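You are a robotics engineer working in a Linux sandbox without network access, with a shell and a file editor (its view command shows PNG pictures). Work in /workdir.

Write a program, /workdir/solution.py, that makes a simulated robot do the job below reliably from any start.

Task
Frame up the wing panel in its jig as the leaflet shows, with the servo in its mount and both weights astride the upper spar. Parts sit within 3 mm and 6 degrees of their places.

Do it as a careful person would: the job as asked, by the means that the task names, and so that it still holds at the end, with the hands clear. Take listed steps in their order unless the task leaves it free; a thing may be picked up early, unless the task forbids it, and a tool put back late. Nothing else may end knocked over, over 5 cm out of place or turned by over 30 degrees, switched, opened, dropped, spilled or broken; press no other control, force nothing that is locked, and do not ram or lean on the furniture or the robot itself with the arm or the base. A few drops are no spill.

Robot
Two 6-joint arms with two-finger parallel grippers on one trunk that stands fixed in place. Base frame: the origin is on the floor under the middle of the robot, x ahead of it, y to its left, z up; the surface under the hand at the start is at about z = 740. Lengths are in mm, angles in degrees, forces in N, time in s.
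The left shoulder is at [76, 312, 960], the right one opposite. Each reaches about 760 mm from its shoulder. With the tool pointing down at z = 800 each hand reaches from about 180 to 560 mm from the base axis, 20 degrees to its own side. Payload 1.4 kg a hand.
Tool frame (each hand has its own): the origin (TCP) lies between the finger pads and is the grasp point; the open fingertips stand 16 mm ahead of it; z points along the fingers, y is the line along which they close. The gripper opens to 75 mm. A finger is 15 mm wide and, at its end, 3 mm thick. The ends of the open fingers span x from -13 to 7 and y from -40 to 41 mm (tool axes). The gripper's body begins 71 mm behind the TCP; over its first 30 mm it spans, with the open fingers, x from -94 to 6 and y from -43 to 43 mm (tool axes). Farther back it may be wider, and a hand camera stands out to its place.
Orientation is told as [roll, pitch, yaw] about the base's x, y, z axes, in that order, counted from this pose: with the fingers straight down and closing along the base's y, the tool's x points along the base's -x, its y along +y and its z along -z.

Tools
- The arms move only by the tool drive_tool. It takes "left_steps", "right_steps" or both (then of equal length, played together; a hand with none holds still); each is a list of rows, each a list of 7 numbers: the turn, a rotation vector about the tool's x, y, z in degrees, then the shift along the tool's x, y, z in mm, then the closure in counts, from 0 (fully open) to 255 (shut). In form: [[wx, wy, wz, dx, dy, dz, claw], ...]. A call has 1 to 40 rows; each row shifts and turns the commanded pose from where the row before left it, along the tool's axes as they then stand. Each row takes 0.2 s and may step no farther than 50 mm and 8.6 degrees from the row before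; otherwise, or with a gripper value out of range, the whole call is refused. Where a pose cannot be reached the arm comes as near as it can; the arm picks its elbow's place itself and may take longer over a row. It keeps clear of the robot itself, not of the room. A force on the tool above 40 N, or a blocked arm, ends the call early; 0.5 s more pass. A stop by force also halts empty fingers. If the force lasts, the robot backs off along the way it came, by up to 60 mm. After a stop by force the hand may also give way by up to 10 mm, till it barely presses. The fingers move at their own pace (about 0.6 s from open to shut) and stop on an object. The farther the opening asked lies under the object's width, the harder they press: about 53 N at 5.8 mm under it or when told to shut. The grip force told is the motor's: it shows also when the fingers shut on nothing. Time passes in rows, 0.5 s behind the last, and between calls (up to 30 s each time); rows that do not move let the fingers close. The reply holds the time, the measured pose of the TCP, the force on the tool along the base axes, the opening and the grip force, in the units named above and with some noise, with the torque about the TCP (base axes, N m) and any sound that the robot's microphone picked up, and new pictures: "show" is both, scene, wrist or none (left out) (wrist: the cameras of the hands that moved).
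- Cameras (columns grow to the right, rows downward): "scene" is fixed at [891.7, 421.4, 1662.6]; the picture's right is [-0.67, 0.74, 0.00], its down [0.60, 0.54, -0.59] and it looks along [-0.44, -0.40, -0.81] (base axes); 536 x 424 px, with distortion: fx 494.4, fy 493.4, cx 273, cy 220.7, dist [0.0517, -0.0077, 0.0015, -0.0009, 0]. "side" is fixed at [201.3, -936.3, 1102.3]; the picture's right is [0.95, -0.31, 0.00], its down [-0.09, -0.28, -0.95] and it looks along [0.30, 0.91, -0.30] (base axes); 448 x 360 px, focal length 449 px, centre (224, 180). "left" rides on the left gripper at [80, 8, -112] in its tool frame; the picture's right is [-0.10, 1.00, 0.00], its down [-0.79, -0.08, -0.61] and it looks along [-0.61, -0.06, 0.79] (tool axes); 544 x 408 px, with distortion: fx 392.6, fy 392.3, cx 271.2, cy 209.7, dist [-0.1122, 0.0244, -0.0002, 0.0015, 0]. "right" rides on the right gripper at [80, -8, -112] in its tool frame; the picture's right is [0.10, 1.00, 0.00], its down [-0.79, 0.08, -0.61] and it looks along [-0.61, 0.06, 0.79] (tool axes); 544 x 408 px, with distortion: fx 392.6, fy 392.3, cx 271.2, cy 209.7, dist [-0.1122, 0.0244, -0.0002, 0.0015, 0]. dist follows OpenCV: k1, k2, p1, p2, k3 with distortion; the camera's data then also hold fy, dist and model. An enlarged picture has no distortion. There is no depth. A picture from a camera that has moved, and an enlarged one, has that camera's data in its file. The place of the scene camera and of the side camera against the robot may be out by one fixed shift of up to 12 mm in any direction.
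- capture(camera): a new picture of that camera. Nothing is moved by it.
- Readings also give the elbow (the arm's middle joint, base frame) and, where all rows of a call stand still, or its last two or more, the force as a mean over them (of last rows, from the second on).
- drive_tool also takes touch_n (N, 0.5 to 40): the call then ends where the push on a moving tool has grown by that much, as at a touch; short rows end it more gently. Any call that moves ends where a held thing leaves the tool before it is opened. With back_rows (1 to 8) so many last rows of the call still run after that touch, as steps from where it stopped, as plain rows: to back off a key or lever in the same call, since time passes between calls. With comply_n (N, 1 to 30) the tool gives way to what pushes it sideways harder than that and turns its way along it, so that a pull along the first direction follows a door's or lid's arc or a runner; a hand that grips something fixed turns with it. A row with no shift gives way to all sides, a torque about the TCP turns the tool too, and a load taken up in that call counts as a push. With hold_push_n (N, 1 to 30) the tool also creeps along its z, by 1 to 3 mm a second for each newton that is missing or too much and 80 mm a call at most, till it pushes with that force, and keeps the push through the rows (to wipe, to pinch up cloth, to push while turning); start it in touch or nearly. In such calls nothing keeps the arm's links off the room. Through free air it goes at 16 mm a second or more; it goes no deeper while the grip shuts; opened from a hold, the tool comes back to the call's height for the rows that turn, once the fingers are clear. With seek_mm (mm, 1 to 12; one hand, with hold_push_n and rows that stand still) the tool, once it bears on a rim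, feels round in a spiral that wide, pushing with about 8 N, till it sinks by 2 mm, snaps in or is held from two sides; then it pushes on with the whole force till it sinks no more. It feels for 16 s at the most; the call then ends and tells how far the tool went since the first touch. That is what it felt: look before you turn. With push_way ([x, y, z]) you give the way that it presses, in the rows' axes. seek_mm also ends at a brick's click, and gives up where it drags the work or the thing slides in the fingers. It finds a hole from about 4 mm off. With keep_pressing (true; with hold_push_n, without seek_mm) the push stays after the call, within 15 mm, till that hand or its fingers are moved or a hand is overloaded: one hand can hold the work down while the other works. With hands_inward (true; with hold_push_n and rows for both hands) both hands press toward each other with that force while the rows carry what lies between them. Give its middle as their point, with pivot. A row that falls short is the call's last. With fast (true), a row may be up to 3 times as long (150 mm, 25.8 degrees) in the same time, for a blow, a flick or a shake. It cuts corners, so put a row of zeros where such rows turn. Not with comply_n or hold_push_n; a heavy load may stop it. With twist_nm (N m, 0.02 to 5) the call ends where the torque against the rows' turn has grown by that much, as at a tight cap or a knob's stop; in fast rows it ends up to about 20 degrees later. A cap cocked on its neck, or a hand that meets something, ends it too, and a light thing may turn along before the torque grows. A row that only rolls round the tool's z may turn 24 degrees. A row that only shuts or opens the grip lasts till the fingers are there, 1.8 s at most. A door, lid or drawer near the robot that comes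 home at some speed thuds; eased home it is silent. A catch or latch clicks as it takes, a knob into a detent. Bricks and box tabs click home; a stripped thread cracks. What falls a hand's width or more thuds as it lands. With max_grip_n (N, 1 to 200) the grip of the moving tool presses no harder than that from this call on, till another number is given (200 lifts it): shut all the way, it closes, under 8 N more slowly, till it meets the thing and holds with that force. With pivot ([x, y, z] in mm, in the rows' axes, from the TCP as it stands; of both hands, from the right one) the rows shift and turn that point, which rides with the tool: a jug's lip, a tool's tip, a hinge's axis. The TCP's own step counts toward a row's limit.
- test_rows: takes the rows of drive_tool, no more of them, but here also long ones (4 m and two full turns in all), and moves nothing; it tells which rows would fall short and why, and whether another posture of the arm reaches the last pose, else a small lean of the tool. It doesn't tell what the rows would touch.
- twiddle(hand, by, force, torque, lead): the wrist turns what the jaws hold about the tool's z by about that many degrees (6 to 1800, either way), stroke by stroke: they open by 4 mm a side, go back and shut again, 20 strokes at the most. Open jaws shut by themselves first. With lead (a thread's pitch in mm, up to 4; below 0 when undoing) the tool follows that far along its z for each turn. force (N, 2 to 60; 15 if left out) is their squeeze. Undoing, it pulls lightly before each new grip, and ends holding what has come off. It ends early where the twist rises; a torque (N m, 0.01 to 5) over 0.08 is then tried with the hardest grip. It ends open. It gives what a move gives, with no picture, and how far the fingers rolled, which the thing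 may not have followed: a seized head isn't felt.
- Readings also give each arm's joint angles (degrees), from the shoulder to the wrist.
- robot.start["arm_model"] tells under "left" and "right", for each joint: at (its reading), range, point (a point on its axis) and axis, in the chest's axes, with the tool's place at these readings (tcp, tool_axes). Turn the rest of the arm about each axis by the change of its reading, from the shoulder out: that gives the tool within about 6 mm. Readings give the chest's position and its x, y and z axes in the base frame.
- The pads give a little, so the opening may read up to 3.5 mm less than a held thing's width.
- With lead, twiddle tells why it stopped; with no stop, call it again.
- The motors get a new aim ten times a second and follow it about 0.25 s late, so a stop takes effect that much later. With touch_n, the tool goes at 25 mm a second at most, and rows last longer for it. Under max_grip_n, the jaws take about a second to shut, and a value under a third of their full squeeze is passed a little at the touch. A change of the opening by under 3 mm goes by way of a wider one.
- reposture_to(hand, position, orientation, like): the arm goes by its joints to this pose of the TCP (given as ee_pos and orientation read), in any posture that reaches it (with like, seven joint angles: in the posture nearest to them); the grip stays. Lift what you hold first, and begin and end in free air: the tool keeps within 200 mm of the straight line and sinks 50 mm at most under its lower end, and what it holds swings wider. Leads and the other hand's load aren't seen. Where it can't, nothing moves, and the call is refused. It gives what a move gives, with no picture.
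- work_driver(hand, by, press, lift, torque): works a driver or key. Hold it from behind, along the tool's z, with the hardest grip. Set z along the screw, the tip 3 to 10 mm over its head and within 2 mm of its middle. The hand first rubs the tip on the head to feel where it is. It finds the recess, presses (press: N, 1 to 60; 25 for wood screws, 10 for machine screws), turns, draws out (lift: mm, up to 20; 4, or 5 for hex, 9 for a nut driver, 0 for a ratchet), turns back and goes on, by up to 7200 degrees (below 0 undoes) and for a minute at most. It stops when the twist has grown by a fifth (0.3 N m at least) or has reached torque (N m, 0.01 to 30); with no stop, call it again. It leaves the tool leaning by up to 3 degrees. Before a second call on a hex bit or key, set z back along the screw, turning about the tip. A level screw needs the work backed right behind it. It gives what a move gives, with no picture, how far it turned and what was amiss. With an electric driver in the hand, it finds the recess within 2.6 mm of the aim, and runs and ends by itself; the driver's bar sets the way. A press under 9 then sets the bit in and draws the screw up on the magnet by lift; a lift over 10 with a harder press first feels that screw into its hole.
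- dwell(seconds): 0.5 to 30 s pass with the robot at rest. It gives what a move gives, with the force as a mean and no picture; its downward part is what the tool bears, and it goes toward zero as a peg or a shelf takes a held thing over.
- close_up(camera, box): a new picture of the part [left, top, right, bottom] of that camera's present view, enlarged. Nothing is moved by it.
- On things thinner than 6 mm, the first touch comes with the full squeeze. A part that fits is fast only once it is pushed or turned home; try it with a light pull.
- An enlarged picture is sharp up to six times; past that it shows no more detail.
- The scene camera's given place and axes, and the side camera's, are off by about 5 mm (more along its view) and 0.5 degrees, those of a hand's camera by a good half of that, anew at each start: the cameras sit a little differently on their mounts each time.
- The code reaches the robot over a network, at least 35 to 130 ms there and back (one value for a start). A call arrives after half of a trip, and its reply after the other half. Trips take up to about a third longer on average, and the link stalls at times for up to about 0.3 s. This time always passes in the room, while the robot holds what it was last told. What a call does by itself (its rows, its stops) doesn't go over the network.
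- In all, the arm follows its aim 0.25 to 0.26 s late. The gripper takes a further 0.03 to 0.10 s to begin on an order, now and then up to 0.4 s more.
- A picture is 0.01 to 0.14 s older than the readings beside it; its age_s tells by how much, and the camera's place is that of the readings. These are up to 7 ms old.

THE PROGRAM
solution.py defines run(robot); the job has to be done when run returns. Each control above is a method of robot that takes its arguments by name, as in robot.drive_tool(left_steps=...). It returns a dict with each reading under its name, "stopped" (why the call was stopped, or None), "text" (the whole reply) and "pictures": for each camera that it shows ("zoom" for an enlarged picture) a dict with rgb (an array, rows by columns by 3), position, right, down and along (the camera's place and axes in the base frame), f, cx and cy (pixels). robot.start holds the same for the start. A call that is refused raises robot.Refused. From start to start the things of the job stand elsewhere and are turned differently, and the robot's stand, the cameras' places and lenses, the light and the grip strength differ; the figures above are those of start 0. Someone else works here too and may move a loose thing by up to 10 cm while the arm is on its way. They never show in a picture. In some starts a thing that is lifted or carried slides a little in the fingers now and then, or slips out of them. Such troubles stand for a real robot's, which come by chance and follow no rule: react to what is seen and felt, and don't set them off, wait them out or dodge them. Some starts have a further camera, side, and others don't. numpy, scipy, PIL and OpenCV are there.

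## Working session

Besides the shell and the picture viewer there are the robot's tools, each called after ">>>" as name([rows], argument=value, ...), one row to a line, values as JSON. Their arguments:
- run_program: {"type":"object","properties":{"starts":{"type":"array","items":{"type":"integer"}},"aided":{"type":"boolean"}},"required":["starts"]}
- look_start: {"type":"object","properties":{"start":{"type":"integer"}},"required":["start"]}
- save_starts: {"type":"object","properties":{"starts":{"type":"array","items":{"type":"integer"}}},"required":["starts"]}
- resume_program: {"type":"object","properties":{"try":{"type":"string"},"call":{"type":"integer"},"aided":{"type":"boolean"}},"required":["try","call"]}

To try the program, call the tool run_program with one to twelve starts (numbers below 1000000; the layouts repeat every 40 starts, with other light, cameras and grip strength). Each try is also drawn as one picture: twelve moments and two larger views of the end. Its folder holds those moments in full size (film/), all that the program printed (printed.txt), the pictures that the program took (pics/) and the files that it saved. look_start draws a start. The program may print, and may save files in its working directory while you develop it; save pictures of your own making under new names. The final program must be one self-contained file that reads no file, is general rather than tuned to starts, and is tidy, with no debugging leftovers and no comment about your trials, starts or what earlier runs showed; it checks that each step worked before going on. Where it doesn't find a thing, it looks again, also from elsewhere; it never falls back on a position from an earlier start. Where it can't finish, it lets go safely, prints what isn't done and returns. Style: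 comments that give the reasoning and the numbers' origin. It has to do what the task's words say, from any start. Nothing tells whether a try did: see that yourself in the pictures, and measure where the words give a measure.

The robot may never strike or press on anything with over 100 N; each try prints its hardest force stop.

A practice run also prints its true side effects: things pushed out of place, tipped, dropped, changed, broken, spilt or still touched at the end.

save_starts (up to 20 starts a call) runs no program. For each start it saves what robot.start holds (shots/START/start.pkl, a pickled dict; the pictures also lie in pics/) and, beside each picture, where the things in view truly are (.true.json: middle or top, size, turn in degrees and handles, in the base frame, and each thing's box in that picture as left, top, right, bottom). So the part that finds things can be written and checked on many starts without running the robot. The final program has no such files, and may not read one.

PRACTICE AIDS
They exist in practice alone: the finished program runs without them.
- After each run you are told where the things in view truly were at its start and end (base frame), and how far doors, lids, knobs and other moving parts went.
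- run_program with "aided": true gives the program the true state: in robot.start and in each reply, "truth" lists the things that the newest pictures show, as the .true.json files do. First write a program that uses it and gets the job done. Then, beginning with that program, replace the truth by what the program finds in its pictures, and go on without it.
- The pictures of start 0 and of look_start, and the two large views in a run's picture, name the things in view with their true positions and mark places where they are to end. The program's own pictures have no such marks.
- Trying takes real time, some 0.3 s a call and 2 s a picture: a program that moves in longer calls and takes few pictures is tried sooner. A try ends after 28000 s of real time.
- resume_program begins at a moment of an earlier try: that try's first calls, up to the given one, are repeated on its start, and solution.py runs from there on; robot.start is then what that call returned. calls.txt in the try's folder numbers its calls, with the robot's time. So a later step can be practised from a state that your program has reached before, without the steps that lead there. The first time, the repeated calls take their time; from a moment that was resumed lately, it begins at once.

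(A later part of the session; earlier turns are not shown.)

```bash
cd /workdir && cat src/70_planning.py src/80_handling.py
```

```text
# ======================================================================================
# Planning: which hand grips where, and where a part is set down in between if it must be.
# ======================================================================================

class Place:
    """A pose for a part.

    rise: how far over it the part is lined up, 3 mm clear of what guides it in.
    tipped: the pose that the part drops into from here, if it is let go on an edge.
    """

    def __init__(self, T, rise, guided=True, tipped=None):
        self.T, self.rise, self.guided, self.tipped = T, rise, guided, tipped

    def ways(self, kind):
        return [self, Place(self.T @ at(yaw=180), self.rise, self.guided)] if kind.reversible else [self]

    def holds(self, thing, aside=2., above=1.6):
        """Whether the part sits here, with a third of the allowed 3 mm and 6 degrees to spare."""
        kind, T = thing.kind, thing.where()
        for way in self.ways(kind):
            misses = apply(T, kind.corners) - apply(way.T, kind.corners)
            if (np.linalg.norm(misses.mean(0)[:2]) < aside and abs(misses[:, 2].mean()) < above
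                    and abs(misses[:, 2]).max() < above + .9 and gap(T, way.T)[1] < 4):
                return True
        return False

    def has_caught(self, thing):
        """Whether a held part is so far between its guides that it will drop home, should the fingers be in the way."""
        return self.holds(thing, 3, np.clip(self.rise - 6, 1.6, 4))


class Station:
    """What it costs each hand to take or leave a part with each grasp at one place."""

    def __init__(self, relief, kind, place):
        self.relief, self.kind, self.place, self.T = relief, kind, place, place.T
        self.rooms, self.eases = {}, {}

    def upright(self, grasp):
        """Whether the tool comes enough from above, and closes about level."""
        _, closing, pointing = self.T[2, :3] @ grasp.tool[:3, :3]
        return pointing < -np.cos(50 * DEG) and abs(closing) < np.sin(38 * DEG)

    def room(self, grasp):
        """The cost of the fingers' nearness to other things, and by how much they can open."""
        if grasp not in self.rooms:
            tool = self.T @ grasp.tool

            def clear(spare, margin, height=-.1):
                points = FINGER_POINTS + np.sign(FINGER_POINTS) * (0, (grasp.width + spare) / 2, 0)
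                return self.relief.clearance(apply(tool, points), margin) > height

            self.rooms[grasp] = np.inf, 0.
            if clear(-.6, 0) and self.relief.clearance(apply(tool, BODY_POINTS), 10) > 3:
                cost = 4 * (not clear(-.6, 0, .9)) + 1.5 * (not clear(0, 1.5, .9)) + 1.5 * (not clear(0, 2.5, 2.9))
                self.rooms[grasp] = cost, next((spare for spare in (16, 12, 8, 5) if clear(spare, 1.5)), 4)
        return self.rooms[grasp]

    def taking(self, grasp):
        cost, spare = self.room(grasp)
        return cost + (16 - spare) / 5 + 6 * (spare < 8)

    def leaving(self, grasp):
        cost, spare = self.room(grasp)
        drop = 0 if self.place.tipped is None else gap(self.T, self.place.tipped)[1]
        return cost + max(10 - spare, 0) / 2 + drop / 10

    def ease(self, arm, grasp):
        """The cost of nearness to the arm's limits, there and at the height of travel."""
        if (arm, grasp) not in self.eases:
            tool = self.T @ grasp.tool
            ease = arm.ease(tool) if arm.headroom(tool, -np.inf) >= 0 else -9
            if ease > 1:
                ease = min(ease, arm.ease(shifted(tool, UP * (SAFE_Z + 10 - min(self.T[2, 3], 20)))) + 3)
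            self.eases[arm, grasp] = 12 / (ease + 1) if ease > 1 else np.inf
        return self.eases[arm, grasp]


class Move:
    """One hand takes a part with one grasp from one station to another."""

    def __init__(self, cost=np.inf, arm=None, grasp=None, start=None, end=None):
        self.cost, self.arm, self.grasp = cost, arm, grasp
        if grasp is not None:
            self.origin, self.place = start.place, end.place
            self.opening = grasp.width + max(start.room(grasp)[1], 8)
            self.parting = grasp.width + max(end.room(grasp)[1], 5)


class Planner(Finder):
    def direct(self, start, ends, limit=np.inf):
        """The cheapest move under a limit from a station to any of some others."""
        best = Move(limit)
        for grasp, end in product(filter(start.upright, start.kind.grasps), ends):
            if grasp.cost < best.cost and end.upright(grasp) and grasp.cost + start.taking(grasp) < best.cost:
                for arm in self.arms:
                    cost = grasp.cost + start.taking(grasp) + start.ease(arm, grasp)
                    cost += end.leaving(grasp) if cost < best.cost else np.inf
                    cost += end.ease(arm, grasp) if cost < best.cost else np.inf
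                    if cost < best.cost:
                        best = Move(cost, arm, grasp, start, end)
        return best

    def toward(self, start, ends, stops):
        """The first move toward any of the ends: direct if that is easy, else by way of a stop."""
        best = self.direct(start, ends)
        cheapest = best.cost
        for stop in stops:
            if cheapest < 12:
                break
            first = self.direct(start, [stop], cheapest - 4)
            if first.grasp is not None:
                onward = self.direct(stop, ends, cheapest - 3 - first.cost)
                if onward.grasp is not None:
                    best, cheapest = first, first.cost + onward.cost + 3
        return best

    def free(self, places, berth, thing):
        others = [other for other in self.things if other.T is not None and other is not thing]
        points = np.vstack([apply(other.T, [*other.kind.outline, other.kind.middle]) for other in others])
        return [place for place in places if np.linalg.norm((points - place.T[:3, 3])[:, :2], axis=1).min() > berth]

    def on_mat(self, thing, rests, tips=()):
        """Places for a block on the free mat in front of the jig, on each of its rests, and tipped by some angles."""
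        kind, own = thing.kind, thing.T[1, 3]
        spots = self.free([Place(at(-150, y, MAT_Z), 0) for y in range(-165, 350, 30)], 55, thing)
        spots = dict.fromkeys(min(spots, key=lambda spot: abs(spot.T[1, 3] - y))
                              for y in (-15, -105, own / 2, own) if spots)

        def standing(spot, yaw, turned):
            turned = turned @ at(*-kind.middle)
            return spot.T @ at(z=-apply(turned, kind.solid.corners)[:, 2].min(), yaw=yaw) @ turned

        places = []
        for spot, yaw, rest in product(spots, (0, 180, 90, -90, 45, -45, 135, -135), rests):
            flat, (long, wide, high) = standing(spot, yaw, rest), abs(rest[:3, :3]) @ kind.size
            places.append(Place(flat, 7, False))
            for tip, (roll, pitch, base) in product(tips, ((1, 0, wide), (0, 1, long))):
                if abs(tip) * DEG < .8 * np.arctan2(base, high):       # so that it falls back, not over
                    places.append(Place(standing(spot, yaw, at(roll=roll * tip, pitch=pitch * tip) @ rest), 7, False, flat))
        return places

    def stopovers(self, thing):
        """Free places where a part can stand upright between two grasps."""
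        kind = thing.kind
        if isinstance(kind, Block):
            return self.on_mat(thing, kind.RESTS[:1])
        if isinstance(kind, Rib):
            slots = [at(0, y, 0) for y in SLOTS[1:-1]] + [at(RACK_X, y, MAT_Z) for y in RACK_SLOTS[:4]]
            ribs = [other.T for other in self.things if isinstance(other.kind, Rib) and other.T is not None]
            return [Place(T, 11) for T in slots if all(gap(T, other)[0] > 20 for other in ribs)]
        lanes = [Place(at(LANE_X, y, LANE_Z, yaw=yaw), 6, False) for y in LANES[1:5] for yaw in (90, -90)]
        # The ribs' crowns are level behind the notch, or across it for a wide strip.
        crowns = [Place(at(SPAR_X + 11 * (kind.size[0] < 20), y, rib_height(SPAR_X), yaw=yaw), 6, False)
                  for y in (0, -38, -76, -114) for yaw in (0, 180)]
        return self.free(lanes, 15, thing) + crowns * all(t.placed for t in self.things if isinstance(t.kind, Rib))

    def plan(self, thing, place):
        """The next move toward a place; it has no grasp if there is none."""
        kind, reliefs = thing.kind, {}

        def stations(places):
            for place in places:
                spot = tuple(place.T[:2, 3].round(-1))
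                reliefs[spot] = reliefs.get(spot) or self.relief(spot, thing)
                yield Station(reliefs[spot], kind, place)

        def stops(places):
            return stations(place for place in places if not place.holds(thing, 10, 5))

        start, = stations([Place(thing.T, 11, isinstance(kind, Rib))])
        best = self.toward(start, list(stations(place.ways(kind))), stops(self.stopovers(thing)))
        if isinstance(kind, Block):
            # Else it is stood up, or at least moved to where it is easier to grip.  One move turns it by
            # 75 degrees at most, so it may be let go tipped and drop the rest of the way.
            lying = max(kind.RESTS, key=lambda rest: rest[2, :3] @ thing.T[2, :3])
            for rests in kind.RESTS[:1], kind.RESTS[1:5] if tilt(lying) > 135 else [], [lying]:
                if best.grasp is None:
                    ends = list(stops(self.on_mat(thing, rests, (17, -17, 34, -34))))
                    best = self.toward(start, ends, stops(self.on_mat(thing, [lying]) if tilt(lying) > 45 else []))
        return best


# ======================================================================================
# Picking up and putting in.
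# ======================================================================================

PRESS = 4.                               # N: gets past the joints' friction and the chamfers, and harms nothing
RUB = 2.5                                # N with which a part bears on a rim while it is slid into the gap


class Handler(Planner):
    def pick(self, thing, move):
        arm, grasp, kind, planned = self.take_turn(move.arm), move.grasp, thing.kind, thing.T
        tips = np.array([apply(FINGERTIP, (x, y * move.opening / 2, 0)) for x in (-7, 7) for y in (-1, 1)])
        rise = apply(thing.T, kind.solid.corners)[:, 2].max() + 10 - apply(thing.T @ grasp.tool, tips)[:, 2].min()
        arm.travel(shifted(thing.T @ grasp.tool, rise * UP), move.opening)
        for _ in range(5):
            if not self.locate(self.look(arm), thing, .35):      # a brown rib's shady side hardly shows
                thing.lose(thing.T)
                raise Trouble(f'the {kind.name} is not where it was')
            if gap(thing.T, planned)[0] > 15 or gap(thing.T, planned)[1] > 10:
                raise Trouble(f'the {kind.name} has moved')
            tool = thing.T @ grasp.tool
            off = tool[:3, 3] - arm.tool()[:3, 3]
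            if abs(off[2]) < 1.5 and np.linalg.norm(off) < 2.5:
                break
            arm.follow(arm.route([shifted(tool, max(-off[2] - 3, 6) * UP), tool], 2.5))
        if self.relief(thing.middle(), thing).clearance(apply(tool, tips)) < 1.6 and not isinstance(kind, Block):
            arm.follow([arm.q] * 3, free=False, forces=[-UP * RUB] * 3)      # a low part is felt for on its ground
        arm.grip()
        if not grasp.fits(arm.opening):
            arm.release(max(move.opening, arm.opening + 6))
            raise Trouble(f'the fingers did not close on the {kind.name}')
        move.origin.T = thing.T
        thing.T, thing.holder, arm.load, arm.move = inv(arm.tool()) @ thing.T, arm, thing, move
        thing.square()

    @staticmethod
    def misses(thing, place):
        """From where the part meets its guides to where it should."""
        return apply(place.T, thing.kind.guided) - apply(thing.where(), thing.kind.guided)

    def line_up(self, arm, place, height):
        """Comes down to a height over the place, and again from above until the readings say it is in line.

        Friction then holds each joint as it will on the rest of the way down.
        """
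        thing = arm.load
        for attempt in range(4):
            over = shifted(place.T @ inv(thing.T), height * UP)
            arm.follow(arm.route([shifted(over, max(arm.tool()[2, 3] - over[2, 3] - 3, 6) * UP), over], 2))
            if attempt == 0:
                self.watch_load(arm, from_side=False)
            if (abs(self.misses(thing, place)[:, :2]) * thing.kind.WEIGHTS).max() < (.9 if place.guided else 1.5):
                return

    @staticmethod
    def press_home(arm, place, path=(), forces=()):
        """Goes on from a path down to the place, presses, and eases off till the part just rests there."""
        thing = arm.load
        path = list(path) + arm.line(path[-1] if path else arm.q, place.T @ inv(thing.T), 1.8)
        first = forces[-1] if forces else 0 * UP
        forces = list(forces) + [first * (0, 0, 1)] * (len(path) - len(forces))
        presses = np.array([.4, .7, 1, 1, 1, .6, .25]) * PRESS + 9.81 * thing.kind.kg
        arm.follow(path + path[-1:] * len(presses), free=False, forces=forces + [-UP * press for press in presses])

    def nudge(self, arm, place):
        """Slides a part that stands on a rim toward its gap, with a push that grows till friction is overcome."""
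        thing = arm.load
        miss = self.misses(thing, place).mean(0)
        way = miss * (*thing.kind.WEIGHTS, 0)
        way /= max(np.linalg.norm(way), .5)
        down = -UP * (RUB + 9.81 * thing.kind.kg)
        level, path, forces = shifted(place.T, -miss[2] * UP), [arm.q], []
        for share, swing in zip(np.linspace(0, 1, 13), [0, 0, 0, 1, 0, -1, 0, 1, 0, -1, 0, 1, 0]):
            path += arm.line(path[-1], level @ at(yaw=swing * share * thing.kind.SWING) @ inv(thing.T), 20)
            forces.append(down + way * RUB * share)
        self.press_home(arm, place, path[1:], forces)

    def is_home(self, arm, place):
        self.watch_load(arm)
        return place.has_caught(arm.load)

    def let_go(self, arm, opening):
        thing = arm.load
        thing.T, thing.holder = thing.where(), None
        arm.release(opening)

    def put(self, arm, place):
        """Puts the held part down; False, with the part still in the fingers, if it will not go in."""
        thing, over_fences = arm.load, FENCE_TOP + 3 - place.T[2, 3]
        arm.travel(shifted(place.T, max(place.rise + 10, over_fences + 8) * UP) @ inv(thing.T))
        self.watch_load(arm)
        if isinstance(thing.kind, Strip) and over_fences > place.rise + 3 and place.guided:
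            self.line_up(arm, place, over_fences)
        for _ in range(4):
            self.line_up(arm, place, place.rise)
            self.press_home(arm, place)
            if not place.guided or self.is_home(arm, place):
                break
            self.nudge(arm, place)
            if self.is_home(arm, place):
                break
        else:
            return False
        self.let_go(arm, arm.move.parting)
        return True

    def give_back(self, arm):
        """Sets the held part down where it was picked up, by the readings alone."""
        thing, origin = arm.load, arm.move.origin.T
        arm.travel(shifted(origin, 11 * UP) @ inv(thing.T))
        self.press_home(arm, arm.move.origin)
        self.let_go(arm, arm.move.opening)
        thing.lose(origin)

    def check(self, arm, thing, place):
        """Looks at where a part has come to lie: from the side with the other hand, else from closer by."""
        if self.locate_at(self.look_on(arm, thing), thing, place) and place.holds(thing):
            return
        if not any(self.locate_at(self.look_over(thing, again), thing, place) for again in (False, True)):
            thing.lose()
```

```bash
cd /workdir && cat src/90_job.py dev/hook.py dev/build.py
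```

```text
# ======================================================================================
# The job, in the leaflet's order.
# ======================================================================================

def rib_steps(kind, slots):
    """Far slots come first, so that the near ones are still free for handing a rib from one arm to the other."""
    return [(f'{kind.name} in slot {slot}', kind, Place(at(0, SLOTS[slot - 1], 0), 11)) for slot in slots]


STEPS = [('lower spar', SPRUCE_SPAR, Place(at(SPAR_X, 0, 0), 9)),
         *rib_steps(BROWN_RIB, (1, 2)), *rib_steps(ORANGE_RIB, (6, 5)), *rib_steps(BALSA_RIB, (9, 8, 7, 4, 3)),
         # Its rounded nose finds the stops, so it is aimed a little toward them.
         ('leading edge', LEADING_EDGE, Place(at(-82, 0, 0), 16)),
         ('trailing edge', TRAILING_EDGE, Place(at(88.5, 0, 0), 11)),
         ('front carbon spar', CARBON_SPAR, Place(at(CARBON_X[0], 0, NOTCH_FLOORS[CARBON_X[0]]), 10.5)),
         ('rear carbon spar', CARBON_SPAR, Place(at(CARBON_X[1], 0, NOTCH_FLOORS[CARBON_X[1]]), 10)),
         ('upper spar', SPRUCE_SPAR, Place(at(SPAR_X, 0, NOTCH_FLOORS[SPAR_X]), 11)),
         ('servo mount', MOUNT, Place(at(RECESS_X, -19, 10), 12.5)),
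         ('servo', SERVO, Place(at(RECESS_X, -19, 5.7), 18.5)),
         ('weight by the root', WEIGHT, Place(at(SPAR_X, 95, 18), 13)),
         ('weight by the tip', WEIGHT, Place(at(SPAR_X, -133, 18), 13))]
# The trailing edge is first laid on the ribs' tails, where it tips to their slope.
ON_TAILS = Place(at(54, 0, rib_height(41)), 6, False, at(53.5, 0, rib_height(53.5), pitch=15.5))


class Job(Handler):
    def push_out(self, thing):
        """Pushes the trailing edge down the ribs' tails until it drops in between them and the stops.

        Its place lies too far out for an upright tool, and nothing there would guide it in from above.
        """
        start = apply(thing.T, thing.kind.corners)[:, 0].min() - 6
        for arm, y, lean in [(arm, y, lean) for lean in (-30, -40) for y in (-19, 19) for arm in self.arms[::-1]]:
            # The open fingers stand in two gaps between ribs and push with their far corners.
            first, last = (at(x, y, 10.5, pitch=lean) @ pose(TOOL_DOWN) @ at(6.5) @ inv(FINGERTIP) for x in (start, 78))
            if arm.ease(last) > 3:
                self.take_turn(arm).travel(shifted(first, 30 * UP), 73)
                self.look(arm)
                arm.slide(shifted(first, 27 * UP))
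                arm.slide(first)
                self.look(arm)
                arm.slide(first)
                arm.slide(last, 1.5, free=False)
                arm.slide(shifted(last, (-10, 0, 3)), free=False)
                arm.back_off()
                thing.T = at(88.5, 0, 0)
                return arm
        raise Missing('no hand reaches the trailing edge\'s place')

    def make_room(self, thing):
        """For a part that no hand can grip: moves a loose neighbour aside, or else has the part looked at afresh."""
        for other in self.things:
            if (isinstance(other.kind, Block) and other is not thing and other.T is not None and not other.placed
                    and np.linalg.norm(other.middle() - thing.middle()) < 70):
                for place in self.on_mat(other, other.kind.RESTS[:1])[:1]:
                    if self.plan(other, place).grasp is not None:
                        return self.advance(other, place)
        thing.lose()
        raise Trouble(f'no hand can grip the {thing.kind.name} as it seems to lie')

    def advance(self, thing, place):
        """One move of a part toward its place."""
        if thing.holder is None:
            if thing.T is None:
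                self.find(thing)
            if isinstance(thing.kind, Block):      # its neighbours must be known before the fingers go down
                for other in self.things:
                    if other.T is None and isinstance(other.kind, Block):
                        self.find(other)
            if thing.kind is TRAILING_EDGE and np.linalg.norm((thing.T[:3, 3] - (65, 0, 10)) / (30, 3, 12)) < 1:
                return self.check(self.push_out(thing), thing, place)
            move = self.plan(thing, ON_TAILS if thing.kind is TRAILING_EDGE else place)
            if move.grasp is None:
                return self.make_room(thing)
            self.pick(thing, move)
        arm = thing.holder
        for target in arm.move.place, arm.move.origin:     # if it will not go in, it goes back for a new grasp
            if self.put(arm, target):
                arm.back_off()
                if target.tipped is not None:
                    target, thing.T = Place(target.tipped, target.rise, False), target.tipped
                return self.check(arm, thing, target)
        raise Trouble(f'the {thing.kind.name} does not sit down')

    def recover(self, keep=None):
        """Lifts the hands.  A part that is still between the fingers is set down, unless it is the one to keep."""
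        for arm in self.arms:
            thing = arm.load
            if thing is not None and not arm.move.grasp.fits(arm.opening):
                print(f'the {thing.kind.name} has left the fingers')
                thing.lose(*[end.T for end in (arm.move.place, arm.move.origin) if gap(end.T, thing.where())[0] < 60])
            try:
                if not arm.parked:
                    arm.slide(arm.raised(arm.tool()), 5)
                if arm.load not in (None, keep):
                    self.give_back(arm)
            except Trouble as trouble:
                print(trouble)

    def fitted(self, kind, place):
        return next((thing for thing in self.things if thing.kind is kind and thing.placed and place.holds(thing)), None)

    def undone(self):
        return [(name, kind, place) for name, kind, place in STEPS if not self.fitted(kind, place)]

    def is_pinned(self, thing):
        """Whether something lies on the part, and would be torn out with it."""
        return self.relief(thing.middle(), thing).clearance(apply(thing.T, thing.kind.surface), -2) < -5

    def install(self, kind, place):
        spare = [thing for thing in self.things if thing.kind is kind and not thing.placed]
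        thing = min(spare, key=lambda t: 1e4 if t.T is None else np.linalg.norm(t.T[:3, 3] - place.T[:3, 3]))
        for _ in range(12):
            if thing.T is not None and thing.holder is None:
                thing.placed = place.holds(thing)
                if thing.placed:
                    return
                if gap(thing.T, place.T)[0] < 10 and self.is_pinned(thing):
                    break
            keep = thing if thing.holder is None else None       # one more try with the same grasp, not two
            try:
                self.advance(thing, place)
            except Missing:
                raise
            except Trouble as trouble:
                print(trouble)
                self.recover(keep)
        raise Missing(f'the {kind.name} would not go in')

    def review(self):
        """Looks once more at every part that is in, since later work or someone else may have shifted it."""
        for _, kind, place in STEPS:
            thing = self.fitted(kind, place)
            if thing is not None and not self.is_pinned(thing):
                arm = self.right if place.T[1, 3] > 0 else self.left
                self.other(arm).park()
                self.check(arm, thing, place)
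                thing.placed = thing.T is not None and place.holds(thing)

    def build(self):
        self.find_jig()
        self.take_stock()
        for _ in range(3):
            for _, kind, place in self.undone():
                self.install(kind, place)
            self.review()
            if not self.undone():
                return

    def withdraw(self):
        """Sets down what is held and takes the hands clear."""
        for _ in range(3):
            try:
                for arm in self.arms:
                    if arm.load is not None:
                        self.recover()
                    arm.park()
            except Trouble as trouble:
                print(trouble)


def run(robot):
    job = Job(robot)
    try:
        job.build()
    except (Trouble, robot.Refused) as trouble:
        print(trouble)
    finally:
        job.withdraw()
    undone = [name for name, _, _ in job.undone()]
    print('Not done: ' + ', '.join(undone) if undone else 'The panel is framed up.')

# ---------------- development hook (not in the final program) ----------------
import pickle, base64, os, traceback, zlib, time as _time, builtins
np.set_printoptions(precision=1, suppress=True, linewidth=200)
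KINDS = {k.name: k for k in KIT}
class Dev:
    calls = 0; t = 0.; truth = {}; log = None; job = None; last = None; pics = 0; replies = []
def log(*a):
    if Dev.log is not None:
        Dev.log.write('%4d %6.1f/%.0f ' % (Dev.calls, Dev.t, _time.time() - Dev.t0) + ' '.join(str(x) for x in a) + '\n'); Dev.log.flush()
def print(*a):
    log('PRINT', *a); builtins.print('[%d]' % Dev.calls, *a)
def fmt(T):
    if T is None: return 'None'
    return '(%.1f %.1f %.1f|%.1f %.1f %.1f)' % (*T[:3, 3], *Rotation.from_matrix(T[:3, :3]).as_euler('xyz', degrees=True))
def ftool(T): return fmt(T @ pose(TOOL_DOWN))
class Proxy:
    def __init__(s, r): s._r = r; s.start = r.start; s.Refused = r.Refused
    def __getattr__(s, name):
        f = getattr(s._r, name)
        def call(**k):
            Dev.calls += 1
            r = f(**k); Dev.t = r.get('t', Dev.t); Dev.last = r
            if 'truth' in r and r.get('pictures'): Dev.truth = r['truth']
            if r.get('pictures'): Dev.pics += 1
            Dev.replies.append((Dev.calls, name, k, {a: b for a, b in r.items() if a not in ('pictures',)}))
            if r.get('stopped'): log('STOPPED', r['stopped'])
            extra = [l for l in r.get('text', '').split('\n') if any(w in l.lower() for w in ('sound', 'heard', 'thud', 'click', 'slid', 'short'))]
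            if extra: log('TEXT', extra)
            return r
        return call
def dump(job):
    d = dict(cal=dict(job.calibration.__dict__), calls=Dev.calls, job={k: v for k, v in job.__dict__.items() if k not in ('calibration', 'arms', 'left', 'right', 'things', 'robot', 'find_jig', 'take_stock')})
    idx = lambda t: None if t is None else [i for i, o in enumerate(job.things) if o is t][0]
    d['arms'] = [dict({k: v for k, v in a.__dict__.items() if k not in ('robot', 'calibration', 'chain', 'load', 'lens', 'cell', 'move')}, move=a.move and (a.move.grasp.tool, a.move.grasp.width), chain=dict(a.chain.__dict__), load=idx(a.load),
                      lens=dict(a.lens, rgb=a.lens['rgb'].shape)) for a in job.arms]
    d['things'] = [dict({k: v for k, v in t.__dict__.items() if isinstance(v, (np.ndarray, int, float, bool, np.bool_, type(None), str, list))}, kind=t.kind.name, holder=t.holder and t.holder.side) for t in job.things]
    return pickle.dumps(d)
def restore(blob, robot):
    d = pickle.loads(blob); job = object.__new__(_Job); job.__dict__.update(d['job']); job.robot = robot
    job.calibration = Calibration.__new__(Calibration); job.calibration.__dict__.update(d['cal'])
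    job.arms = []
    for a in d['arms']:
        arm = Arm.__new__(Arm); arm.__dict__.update(a); arm.robot, arm.calibration = robot, job.calibration
        arm.chain = Chain.__new__(Chain); arm.chain.__dict__.update(a['chain']); arm.lens = dict(a['lens'], rgb=np.zeros(a['lens']['rgb'], np.uint8)); job.arms.append(arm)
        if arm.__dict__.get('move'): arm.move = Move(); arm.move.grasp = Grasp(*a['move'], 0)
    job.left, job.right = job.arms; job.things = []
    for t in d['things']:
        th = Thing(KINDS[t['kind']]); th.__dict__.update(t); th.kind = KINDS[t['kind']]; th.holder = t['holder'] and getattr(job, t['holder']); job.things.append(th)
    for arm in job.arms: arm.load = None if arm.load is None else job.things[arm.load]
    Dev.calls = d['calls']
    return job
def save_overlay(view, sightings, tag):
    if Dev.log is None: return
    im = cv2.resize(view.rgb.astype(np.uint8), None, fx=1.5, fy=1.5, interpolation=cv2.INTER_CUBIC)[..., ::-1].copy()
    for s in sightings:
        if hasattr(s, 'edges'):
            for p, f in zip(view.project(s.edges.points), s.found):
                cv2.circle(im, tuple(np.round(((p + .5) * 1.5 - .5) * 8).astype(int)), 7, (0, 255, 0) if f else (0, 0, 255), -1, cv2.LINE_AA, 3)
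    cv2.putText(im, '%d %s' % (Dev.calls, tag), (5, 22), 0, .7, (0, 255, 255), 2)
    Dev.files['%04d_%s.jpg' % (Dev.calls, tag.replace(' ', '_'))] = cv2.imencode('.jpg', im, [1, 85])[1].tobytes()
def truth_of(thing):
    """True middle minus estimated middle, in the jig frame."""
    things = Dev.truth.get('things', []) if isinstance(Dev.truth, dict) else Dev.truth
    if not things or thing.T is None or Dev.true_jig is None: return ''
    word = thing.kind.name.split()[0]
    c = [t for t in things if word in t['name'] and 'centre' in t]
    if not c: return ''
    m = thing.middle(); t = min(c, key=lambda t: np.linalg.norm(np.array(t['centre']) - Dev.true_jig - m))
    return 'TRUE %s yaw %s tilt %s off %s' % (np.array(t['centre']) - Dev.true_jig, t['yaw'], t['tilt'], np.array(t['centre']) - Dev.true_jig - m)
def wrap(cls, name, after, before=None):
    f = getattr(cls, name)
    def g(self, *a, **k):
        if before: before(self, *a, **k)
        r = f(self, *a, **k)
        if after: after(r, self, *a, **k)
        return r
    setattr(cls, name, g)
_likelier, _track = likelier, track
def likelier(a, b):
    Dev.sighting = _likelier(a, b); Dev.alt = '[%.0f|%.0f]' % (a.merit(), b.merit()); return Dev.sighting
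Dev.tracks = []
def track(*a, **k):
    s = Dev.sighting = _track(*a, **k); Dev.alt = ''; Dev.tracks = Dev.tracks[-200:] + [s]; return s
def _shot(r, self, arm, *a, **k):
    Dev.tracks = []; Dev.before = self.T.copy()
    if Dev.job is not None and Dev.log is not None:
        p = Dev.last['pictures']['zoom']
        Dev.files['%04d.snap' % Dev.calls] = pickle.dumps(dict(job=dump(Dev.job), side=arm.side, truth=Dev.truth, picture=dict(p, rgb=cv2.imencode('.png', p['rgb'])[1].tobytes())))
wrap(Shot, '__init__', _shot)
def _jig(r, self, shot):
    s = max(Dev.tracks, key=Sighting.merit) if Dev.tracks else Sighting(None, None)
    d = to_twist(inv(Dev.before) @ shot.T); tip = apply(inv(shot.arm.camera_mount()), (0, 0, 16))
    log('  look', shot.arm.side[0], 'jig', r, '%.2f %d' % (s.share, s.count), 'tipshift', apply(shot.T, tip) - apply(Dev.before, tip), 'tool', ftool(shot.arm.tool()))
    Dev.jig_sighting = s
    if not r: save_overlay(shot.view, [s], 'nojig')
wrap(Cell, 'learn_from_jig', _jig)
wrap(Cell, 'learn_from_fingers', lambda r, self, arm: log('  fingers', arm.side, r, '%.2f %d' % (Dev.tracks[-1].share, Dev.tracks[-1].count), self.calibration.part(arm.side, Calibration.MOUNT) / [DEG, DEG, DEG, 1, 1, 1]))
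def _loc(r, self, shot, thing, *a, **k):
    s = Dev.sighting; log('  locate', shot.arm.side[0], thing.kind.name, r, '%.2f %d' % (s.share, s.count), Dev.alt, fmt(thing.T), truth_of(thing)); save_overlay(shot.view, [s, Dev.jig_sighting], 'loc')
wrap(Cell, 'locate', _loc); wrap(Cell, 'locate_at', _loc)
def _load(r, self, shot, th, *a):
    s = Dev.sighting; t = to_twist(inv(FINGERTIP) @ th.T @ inv(Dev.held) @ FINGERTIP) / [DEG, DEG, DEG, 1, 1, 1]
    log('  load', 'own' if shot.arm is th.holder else 'side', r, '%.2f %d' % (s.share, s.count), Dev.alt, fmt(th.where()), 'slid', t[[0, 2, 4]] if shot.arm is th.holder else t[[1, 3, 5]], truth_of(th)); save_overlay(shot.view, [s, Dev.jig_sighting], 'load')
wrap(Cell, 'sight_load', _load, lambda self, shot, th, *a: setattr(Dev, 'held', th.T))
def _ident(r, self, looks, thing, poses):
    shot = looks[-1][0]; mine = [s for s in Dev.tracks if hasattr(s, 'edges') and s.edges.view is shot.view and (r[0] is None or not thing.kind.differ(s.T, r[0], 15, 20))]
    s = max(mine or [Sighting(None, None)], key=Sighting.merit)
    log('  identify', thing.kind.name, 'margin', r[1], len(looks), len(poses), '%.2f %d' % (s.share, s.count), fmt(r[0]), truth_of(Thing(thing.kind, r[0]))); save_overlay(shot.view, [s], 'ident'); Dev.sighting = s
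wrap(Finder, 'identify', _ident, lambda *a, **k: setattr(Dev, 'tracks', []))
wrap(Finder, 'survey', lambda r, self, *a, **k: log('  leads', [(l[0], l[1][:2].round().tolist(), round(l[2])) for l in self.leads]))
def _play(r, self, aims, claw=None, **k):
    log('  play', self.side[0], len(aims), 'tool', ftool(self.tool()), 'w %.1f' % self.opening, 'F', np.array(Dev.last[self.side + '_ft_force']), ('held ' + fmt(self.load.where())) if self.load else '', 'lead', np.round(self.aimed - self.q, 2).tolist(), np.round(self.leads, 2).tolist())
wrap(Arm, 'play', _play)
def _plan(m, self, thing, place):
    if m.grasp is None: return log(' PLAN none', thing.kind.name, fmt(thing.T))
    t = m.grasp.tool @ FINGERTIP
    log(' PLAN', thing.kind.name, m.arm.side, 'tip', t[:3, 3], 'from', ftool(thing.T @ m.grasp.tool), 'to', ftool(m.place.T @ m.grasp.tool), 'cost %.1f' % m.cost, 'final', any(gap(m.place.T, w.T)[0] < .1 for w in place.ways(thing.kind)), 'open', m.opening, m.parting)
wrap(Planner, 'plan', _plan)
for _n in 'pick put line_up nudge is_home let_go check push_out recover find make_room review give_back withdraw'.split():
    if hasattr(Job, _n): wrap(Job, _n, (lambda n: lambda r, *a, **k: isinstance(r, (bool, np.bool_)) and log(' ', n, '->', r))(_n), (lambda n: lambda *a, **k: log(' ' + n.upper()))(_n))
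def _stock(r, self):
    for t in self.things: log('  stock', t.kind.name, fmt(t.T), truth_of(t))
wrap(Finder, 'take_stock', _stock)
class Halt(BaseException): pass
def _before_install(self, *a, **k):
    n = sum(t.placed for t in self.things)
    Dev.files['step%02d.state' % n] = dump(self)
    log('STEP', n, STEPS[n][0] if n < len(STEPS) else '', 'pics', Dev.pics)
    if n >= STOP_AT: raise Halt
wrap(Job, 'install', None, _before_install)
_run, _Job = run, Job
def run(robot):
    global Job
    Dev.log = open('log.txt', 'w'); Dev.files = {}; Dev.true_jig = None; Dev.replies = []; Dev.calls = Dev.pics = 0; Dev.job = None
    robot = Proxy(robot); t0 = Dev.t0 = _time.time()
    Dev.truth = robot.start.get('truth', [])
    things = Dev.truth.get('things', []) if isinstance(Dev.truth, dict) else Dev.truth
    if RESUME:
        blob, Dev.true_jig = pickle.loads(zlib.decompress(base64.b64decode(RESUME)))
    else:
        ribs = [t['centre'] for t in things if 'rib' in t['name']]
        if len(ribs) == 9: Dev.true_jig = np.array([ribs[0][0] - 35, min(r[1] for r in ribs) - 201, 766])
    Dev.files['true_jig'] = Dev.true_jig
    def make(robot):
        Dev.job = restore(blob, robot) if RESUME else _Job(robot)
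        if RESUME:
            Dev.job.find_jig = Dev.job.take_stock = lambda: None
        return Dev.job
    class JobMaker:
        def __new__(cls, robot=None): return make(robot) if robot is not None else object.__new__(_Job)
    Job = JobMaker
    try:
        _run(robot)
    except Halt:
        print('halted')
    except Exception:
        log(traceback.format_exc()); print('CRASH', traceback.format_exc()[-200:])
    finally:
        Job = _Job
        builtins.print('calls %d pics %d t %.0f real %.0f' % (Dev.calls, Dev.pics, Dev.t, _time.time() - t0))
        Dev.files['replies'] = Dev.replies
        pickle.dump(Dev.files, open('files.pkl', 'wb'))
"""build.py [final] | [stop=K] [resume=runs/NNN_startS:K]"""
import sys, glob, pickle, base64, zlib
o=dict(a.split('=') if '=' in a else (a,1) for a in sys.argv[1:])
src=''.join(open(f).read() for f in sorted(glob.glob('/workdir/src/*.py')))
if 'final' not in o:
    res=''
    if 'resume' in o:
        d,k=o['resume'].split(':'); F=pickle.load(open(d+'/files.pkl','rb')); blob=F['step%02d.state'%int(k)]
        res=base64.b64encode(zlib.compress(pickle.dumps((blob,F['true_jig'])))).decode(); print('resume at call',pickle.loads(blob)['calls'])
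    src+='\nSTOP_AT=%d\nRESUME=%r\n'%(int(o.get('stop',99)),res)+open('/workdir/dev/hook.py').read()
    if 'extra' in o: src+=open(o['extra']).read()
open('/workdir/solution.py','w').write(src); compile(src,'s','exec')
```

```bash
cd /workdir && cat dev/why.py dev/mc.py && cat dev/sm.sh dev/lg.sh && cat dev/fake.py
```

```text
import sys; sys.path.insert(0,'/workdir/dev')
from tplan import *
def why(x,y,kind,T):
    j=world(x,y); j.things=j.things[:15]; th=Thing(kind,T); j.things.append(th); th.T=T=j.relief(T[:3,3],th).settled(kind,T)
    s=Station(j.relief(T[:3,3],th),kind,Place(T,11,False))
    up=[g for g in kind.grasps if s.upright(g)]; room=[g for g in up if s.room(g)[0]<99]
    print(kind.name,(x,y),'upright',len(up),'room',len(room))
    for g in [g for g in room if j.left.headroom(T@g.tool,-np.inf)>=-15 and max(a.ease(T@g.tool) for a in j.arms)>0][:30]:
        tool=T@g.tool; e=Rotation.from_matrix(tool[:3,:3]@TOOL_DOWN).as_euler('xyz',degrees=True)
        print('   w',g.width,e.round(),'tip',(g.tool@FINGERTIP)[:3,3],'lean %.0f'%(180-tilt(g.tool)),'head %.0f'%j.left.headroom(tool,-np.inf),[ '%.0f'%a.ease(tool) for a in j.arms],s.room(g),['%.1f'%s.ease(a,g) for a in j.arms])
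    m=j.plan(th,STEPS[-1][2]); print(m.cost,m.grasp)
why(*eval(sys.argv[1]))
"""mc.py SEED N [side] : planner on random block poses"""
import sys; sys.path.insert(0,'/workdir/dev')
from tplan import *
cv2.setNumThreads(1)
def settle(j,th):
    k=th.kind; m=th.middle(); r=j.relief(m,th); T=th.T
    def low(T): return shifted(T,-UP*r.clearance(apply(T,k.surface),-.5))
    T=low(T)
    for it in range(40):
        m=apply(T,k.middle); c=[low(swung(T,m,np.array([np.cos(a),np.sin(a),0])*2*DEG)) for a in np.arange(8)*45*DEG]
        b=min(c,key=lambda P:apply(P,k.middle)[2])
        if apply(b,k.middle)[2]>m[2]-.02: break
        T=b
    th.T=T
rng=np.random.default_rng(int(sys.argv[1])); fails=0
for n in range(int(sys.argv[2])):
    x,y=rng.choice([417,467,517]),rng.choice([-160,-110,-60,-10]); j=world(x,y); j.things=j.things[:15]
    i=rng.choice([15,16,17]) if len(sys.argv)<4 else rng.choice([16,17])
    for name,kind,place in STEPS[:i]:
        c=[t for t in j.things if t.kind is kind and not t.placed]
        if not c: j.things.append(Thing(kind)); c=j.things[-1:]
        c[0].T=place.T; c[0].placed=True
    name,kind,place=STEPS[i]
    px=rng.uniform(max(205-x,-222),-135) if rng.random()<.6 else rng.uniform(max(205-x,-215),max(215-x,-195)); py=rng.uniform(-200,430)
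    rest=kind.RESTS[rng.integers(1,3 if kind is SERVO else 5)] if len(sys.argv)>3 else at()
    if len(sys.argv)>3: px=rng.uniform(-228,-214); py=rng.uniform(-200,400)
    th=Thing(kind,at(px,py,20,yaw=rng.uniform(-180,180))@rest@at(*-kind.middle)); j.things.append(th); settle(j,th); T0=th.T; o=[]; t0=time.time(); ok=False
    for k in range(6):
        m=j.plan(th,place)
        if m.grasp is None: o.append('FAIL'); break
        ok=m.final=any(gap(m.place.T,w.T)[0]<.1 for w in place.ways(kind)); o.append(describe(m)); th.T=m.place.T if m.place.tipped is None else m.place.tipped
        if ok: break
    if not ok or len(o)>3 or m.cost>14: print('ok ' if ok else 'BAD',(x,y),kind.name,'base x %.0f'%(px+x),'at(%.0f,%.0f,%.1f,%.0f,%.0f,%.0f)'%(*T0[:3,3],*Rotation.from_matrix(T0[:3,:3]).as_euler('xyz',degrees=True)),'tilt %.0f'%tilt(T0),' '.join(o),'%.0fs'%(time.time()-t0),flush=True)
    fails+=not ok
print('fails',fails,'of',sys.argv[2])
#!/bin/bash
# sm.sh RUNNO : one line per start
for d in /workdir/runs/$1*; do echo -n "== ${d##*/}: "; awk '$0 ~ /STEP|is_home -> False|PRINT|TEXT|put -> False|FIND/' $d/log.txt | sed -E 's/^ *([0-9]+) +[0-9.\/]+ +/\1 /; s/ pics.*//; s/is_home -> False/NH/; s/STEP ([0-9]+).*/S\1/; s/PRINT //; s/stopped short: stopped in row [0-9]+ \([a-z ]*\)//; s/; the commanded.*//; s/\(the readings.*//; s/Not done.*/NOT DONE/' | cut -c1-90 | tr '\n' ';' | sed -E 's/[0-9]+ S([0-9]+);/&/g'; echo; done
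#!/bin/bash
# lg.sh RUN FROM TO [grep pattern]
awk -v a=$2 -v b=$3 '$1>=a && $1<=b' /workdir/runs/$1/log.txt | grep -E "${4:-.}" | sed -E 's/^ *([0-9]+) +[0-9.\/]+ +/\1 /; s/ lead .*//; s/-0\.0/0/g; s/ +/ /g; s/\[ /[/g; s/ yaw / y/; s/ tilt / t/; s/tool \([^)]*\) (w [0-9.]+) (F \[[^]]*\]) held/\1 \2 held/; s/(look . jig [A-Za-z]+ [0-9.]+ [0-9]+ tipshift \[[^]]*\]).*/\1/; s/True/T/; s/ jig T//; s/tipshift //' | cut -c1-190
"""fake.py JX JY [seed=N] [skip=K] [drop=step:n] ... : runs solution.py (dev build) on an ideal stand-in"""
import sys, os, pickle, time
o=dict(a.split('=') for a in sys.argv[3:]); name=o.get('name','0'); os.makedirs('/workdir/runs/fake%s'%name,exist_ok=True); os.chdir('/workdir/runs/fake%s'%name)
import glob
src=''.join(open(f).read() for f in sorted(glob.glob('/workdir/src/*.py')))
exec(compile(src+'\nSTOP_AT=%d\nRESUME=""\n'%int(o.get('stop',99))+open('/workdir/dev/hook.py').read(),'solution','exec'),globals())
cv2.setNumThreads(1)
RGB=dict(unknown=(175,177,180),plate=(100,105,115),mat=(145,150,155),blue=(60,95,160),spruce=(225,190,120),balsa=(235,220,165),brown=(150,100,70),orange=(225,130,45),red=(185,45,45),brass=(205,170,50),black=(35,35,37),white=(230,230,230),robot=(30,30,30))
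RGB=np.array([RGB[k] for k in PAINTS],float)
class Body:
    def __init__(s,kind,T):
        s.kind,s.T,s.hand=kind,T,None; s.pts=kind.solid.edge_points(4 if not isinstance(kind,Block) else 2)
class Sim:
    class Refused(Exception): pass
    def __init__(s,jig,bodies):
        s.start=pickle.load(open('/workdir/shots/0/start.pkl','rb')); s.jig,s.bodies,s.t=jig,bodies,0; s.cal=Calibration(); s.arms={}; s.warned=set(); s.events={}
        for side in 'left','right':
            a=s.arms[side]=Arm(s,side,s.cal); a.load=None; a.free=a.q.copy(); a.cmd=a.q.copy()
    def true(s,a,q=None): return inv(s.jig)@a.chain.pose(s.cal.true_joints(a.side,a.chain,a.q if q is None else q))
    def where(s,b): return b.T if b.hand is None else s.true(b.hand)@b.T
    def relief(s,p,without):
        key=(tuple(np.round(p[:2]/20)),id(without),tuple(round(float(b.T[:3,3].sum()),1) if not b.hand else 0 for b in s.bodies))
        if s.events.get('key')!=key:
            r=Relief([(JIG,np.eye(4)),(MAT,np.eye(4))]+[(b.kind.solid,b.T) for b in s.bodies if b is not without and not b.hand],p); r.grown[0]=cv2.erode(r.grown[0],np.ones((5,5))); s.events.update(key=key,relief=r)
        return s.events['relief']
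    def settle(s,b):
        r=s.relief(b.T[:3,3],b)
        if b.kind is TRAILING_EDGE and abs(b.T[0,3]-54)<4 and abs(b.T[1,3])<3: b.T=ON_TAILS.tipped.copy(); return
        for _,k,p in STEPS:
            for w in p.ways(k):
                if k is b.kind and gap(w.T,b.T)[0]<5 and gap(w.T,b.T)[1]<5: b.T=w.T.copy(); return
        m=apply(b.T,b.kind.middle); R=b.T[:3,:3]; i=np.argmax(abs(R[2])); v=R[:,i]*np.sign(R[2,i]); c=np.cross(v,UP); R=turn(c/max(np.linalg.norm(c),1e-9)*np.arccos(min(v[2],1)))@R
        b.T=pose(R,m)@at(*-b.kind.middle); b.T=shifted(b.T,-UP*r.clearance(apply(b.T,b.pts)))
    def warn(s,what):
        if (what,Dev.calls) not in s.warned: s.warned.add((what,Dev.calls)); log('TEXT SIM',what)
    def drive_tool(s,left_steps=None,right_steps=None,max_grip_n=None):
        stopped=None
        for side,rows in ('left',left_steps),('right',right_steps):
            a=s.arms[side]
            for n,row in enumerate(rows or []):
                assert np.linalg.norm(row[:3])<=8.6 and np.linalg.norm(row[3:6])<=50 and len(rows)<=40 and 0<=row[6]<=255
                a.aim=a.aim@pose(turn(np.array(row[:3])*DEG),row[3:6]); a.cmd,miss=a.chain.solve(a.aim,a.cmd); s.t+=.2
                if miss>3: s.warn('out of reach')
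                kg=a.load.kind.kg if a.load else 0; load,a.load=a.load,None
                a.free=np.clip(a.free,a.cmd-a.LAG,a.cmd+a.LAG); q=a.free-a.strain(a.free,UP*9.81*kg); a.load=load; T=s.true(a,q)
                if T[2,3]<90:
                    r=s.relief(T[:3,3],a.load); near=min(s.bodies,key=lambda b:np.linalg.norm(b.T[:3,3]-T[:3,3]))
                    if a.load:
                        want=[w for _,k,p in STEPS if k is a.load.kind for w in p.ways(k)]+[a.move.place] if a.move else []
                        deep=-r.clearance(apply(T@a.load.T,a.load.pts))
                        if deep>0 and a.q is not None:
                            before=s.true(a); drop=max(before[2,3]-T[2,3]-deep,-.0) if -r.clearance(apply(before@a.load.T,a.load.pts))<.3 else 0
                            T2=shifted(before,-UP*max(0,r.clearance(apply(before@a.load.T,a.load.pts))))
                            if T[2,3]<before[2,3]+.5:
                                q=a.chain.solve(s.jig@T2,q)[0]; q=q+q-s.cal.true_joints(side,a.chain,q); q=a.chain.solve(a.chain.pose(q)@inv(s.true(a,q))@T2,q)[0]; T=s.true(a,q)
                            else: s.warn('load scrapes')
                    fp=FINGER_POINTS+np.sign(FINGER_POINTS)*(0,a.opening/2+.3,0)
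                    te=[b for b in s.bodies if b.kind is TRAILING_EDGE and not b.hand and 50<b.T[0,3]<80]
                    if te and not a.load and a.opening>60 and T[2,3]<35 and apply(T,FINGERTIP[:3,3])[0]>65: te[0].T=at(88.5,0,0)
                    elif r.clearance(apply(T,fp))<-1.5 and not (te and a.opening>60): s.warn('fingers hit')
                B=apply(s.jig@T,BODY_POINTS)
                if ((B[:,0]<CHEST_FRONT)&(B[:,2]<CHEST_TOP)).any(): s.warn('chest hit')
                other=s.arms['left' if side=='right' else 'right']
                if np.linalg.norm(apply(T,HAND_OUTLINE[::4])[:,None]-apply(s.true(other),HAND_OUTLINE[::4]),axis=2).min()<25: s.warn('hands meet')
                a.q=q; want=np.interp(row[6],(0,80,160,215,255),(75,51.1,28,12.3,0))
                if a.load and want>a.opening+1:
                    b=a.load; b.T=s.where(b); b.hand=a.load=None; s.settle(b)
                if not a.load and want<a.opening-1:
                    for b in s.bodies:
                        if b.hand: continue
                        P=apply(inv(T)@b.T,b.kind.solid.edge_points(1.) if isinstance(b.kind,Block) else np.vstack([b.pts,apply(at(z=-6),b.pts[b.pts[:,2]>12])])) if np.linalg.norm(b.T[:3,3]-T[:3,3])<200 else np.zeros((0,3))
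                        P=P[(P[:,0]<8)&(P[:,0]>-11-np.maximum(16-P[:,2],0)*.6)&(P[:,2]<16)&(P[:,2]>-20)&(abs(P[:,1])<a.opening/2+1)]
                        if len(P)>3 and np.ptp(P[:,1])>want:
                            G=inv(T)@b.T; i=np.argmax(abs(G[1,:3])); v=G[:3,i]*np.sign(G[1,i]); C=pose(turn(np.cross(v,[0,1,0]))); c=P.mean(0); C=at(*c)@C@at(*-c); P=apply(C,P)
                            b.T=at(y=-(P[:,1].min()+P[:,1].max())/2)@C@G; b.hand=a; a.load=b; a.opening=np.ptp(P[:,1])-.4; s.events['since']=0; break
                if not a.load: a.opening=want
                elif T[2,3]>70 and s.drop(a.load):
                    b=a.load; b.T=s.where(b); b.hand=a.load=None; a.opening=0.
                    if isinstance(b.kind,Rib) or o.get('tumble'): b.T=b.T@at(*b.kind.middle)@(at(roll=90) if isinstance(b.kind,Rib) else at(pitch=90))@at(*-b.kind.middle)
                    s.settle(b); log('TEXT SIM dropped at',fmt(b.T)); stopped='stopped in row %d (%s hand): the held thing left the tool'%(n+1,side); a.aim=a.chain.pose(a.q); a.cmd=a.q.copy(); a.free=a.q.copy(); break
        s.t+=.6; r=dict(t=s.t,stopped=stopped,text='',pictures={})
        for side,a in s.arms.items():
            T=a.chain.pose(a.q); r.update({side+'_ee_pos':T[:3,3].tolist(),side+'_orientation':Rotation.from_matrix(T[:3,:3]@TOOL_DOWN).as_euler('xyz',degrees=True).tolist(),side+'_joint angles':np.insert(a.q,2,0).tolist(),side+'_gripper_width':a.opening,side+'_ft_force':[0,0,0],side+'_grip_force':25.*bool(a.load)})
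        return r
    def drop(s,b):
        if 'drop' in o and b.kind.name.startswith(o['drop'].split(':')[0]) and not s.events.get('dropped'):
            s.events['since']+=1
            if s.events['since']>int(o['drop'].split(':')[1]): s.events['dropped']=True; return True
    def close_up(s,camera,box):
        a=s.arms[camera]; k=544/(box[2]-box[0]); told=a.chain.pose(a.q)@a.mount; s.t+=.3
        p=dict(rgb=np.zeros((408,544,3)),f=a.lens['f']*k,cx=(a.lens['cx']-box[0])*k,cy=(a.lens['cy']-box[1])*k,position=told[:3,3],right=told[:3,0],down=told[:3,1],along=told[:3,2])
        v=View(dict(p,rgb=np.zeros((816,1088,3)),f=2*p['f'],cx=2*p['cx']+.5,cy=2*p['cy']+.5)); into=inv(s.true(a)@a.mount)
        things=[(MAT,np.eye(4)),(JIG,np.eye(4)),(CHEST,inv(s.jig))]+[(b.kind.solid,s.where(b)) for b in s.bodies]
        for h in s.arms.values(): things+=[(fingers_solid(h.opening),s.true(h)),(WRIST,s.true(h))]
        d=Drawing(v,[(a_,into@b_) for a_,b_ in things],into[:3,2]); col=RGB[d.paints]*np.exp(d.looks[:,1]-PAINT_LOOK[d.paints,1])[:,None]
        im=cv2.resize(col.astype(np.float32)[d.face],(544,408),interpolation=cv2.INTER_AREA); p['rgb']=np.clip(im+np.random.default_rng(0).normal(0,1.5,im.shape),0,255).astype(np.uint8)
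        truth=[dict(name=b.kind.name,centre=(apply(s.where(b),b.kind.middle)+s.jig[:3,3]).round(1).tolist(),yaw=round(heading(s.where(b))),tilt=round(tilt(s.where(b)))) for b in s.bodies]
        Dev.true_jig=s.jig[:3,3]
        return dict(t=s.t,stopped=None,text='',pictures=dict(zoom=p),truth=truth)
rng=np.random.default_rng(int(o.get('seed',0))); JX,JY=map(float,sys.argv[1:3])
order=[BALSA_RIB,ORANGE_RIB,BROWN_RIB,BALSA_RIB,BALSA_RIB,ORANGE_RIB,BALSA_RIB,BROWN_RIB,BALSA_RIB]
bodies=[Body(k,at(35,y,-14)) for k,y in zip(order,RACK_SLOTS)]+[Body(k,at(-35,y,-2,yaw=90)) for k,y in zip((SPRUCE_SPAR,CARBON_SPAR,SPRUCE_SPAR,CARBON_SPAR,LEADING_EDGE,TRAILING_EDGE),LANES)]
if 'le' in o: bodies[13].T=at(0,-505,-26,yaw=90+float(o['le']))
ys=rng.permutation([-150,-30,120,290])+rng.uniform(-25,25,4)
bodies+=[Body(k,at(rng.uniform(-180,-140),y,-14,yaw=rng.uniform(-180,180))) for k,y in zip((MOUNT,SERVO,WEIGHT,WEIGHT),ys)]
if 'side' in o: bodies[16].T=bodies[16].T@at(z=6,pitch=90*int(o['side']))@at(z=-12)
for key,i in ('mount',15),('servo',16),('weight',17):
    if key in o: bodies[i].T=at(*eval(o[key]))
sim=Sim(at(JX,JY,766,yaw=float(o.get('yaw',0))),bodies)
if 'skip' in o:      # the first steps are done already
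    K=int(o['skip']); _install=_Job.install
    def install(self,kind,place):
        if sum(t.placed for t in self.things)>=K: return _install(self,kind,place)
        th=[t for t in self.things if t.kind is kind and not t.placed][0]
        b=min([b for b in bodies if b.kind is kind and not hasattr(b,'done')],key=lambda b:0 if th.T is None else np.linalg.norm(b.T[:3,3]-th.T[:3,3])); b.T=place.T.copy(); b.done=True; th.T=place.T.copy(); th.placed=True
    _Job.install=install
_pick=_Job.pick
def pick(self,thing,move):
    sim.arms[move.arm.side].move=move
    if 'move' in o and thing.kind.name.startswith(o['move'].split(':')[0]) and not sim.events.get('moved'):
        b=min(bodies,key=lambda b:np.linalg.norm(b.T[:3,3]-thing.T[:3,3])); d=eval(o['move'].split(':')[1]); b.T=shifted(b.T,(d[0],d[1],40))@at(yaw=d[2]); sim.settle(b); sim.events['moved']=True; log('TEXT SIM moved to',fmt(b.T))
    return _pick(self,thing,move)
_Job.pick=pick
run(sim)
class _T:
    def __init__(s,b): s.kind=b.kind; s.b=b
    def where(s): return sim.where(s.b)
builtins.print('in place:',sum(any(b.kind is k and p.holds(_T(b)) for b in bodies) for _,k,p in STEPS),'of',len(STEPS))
```

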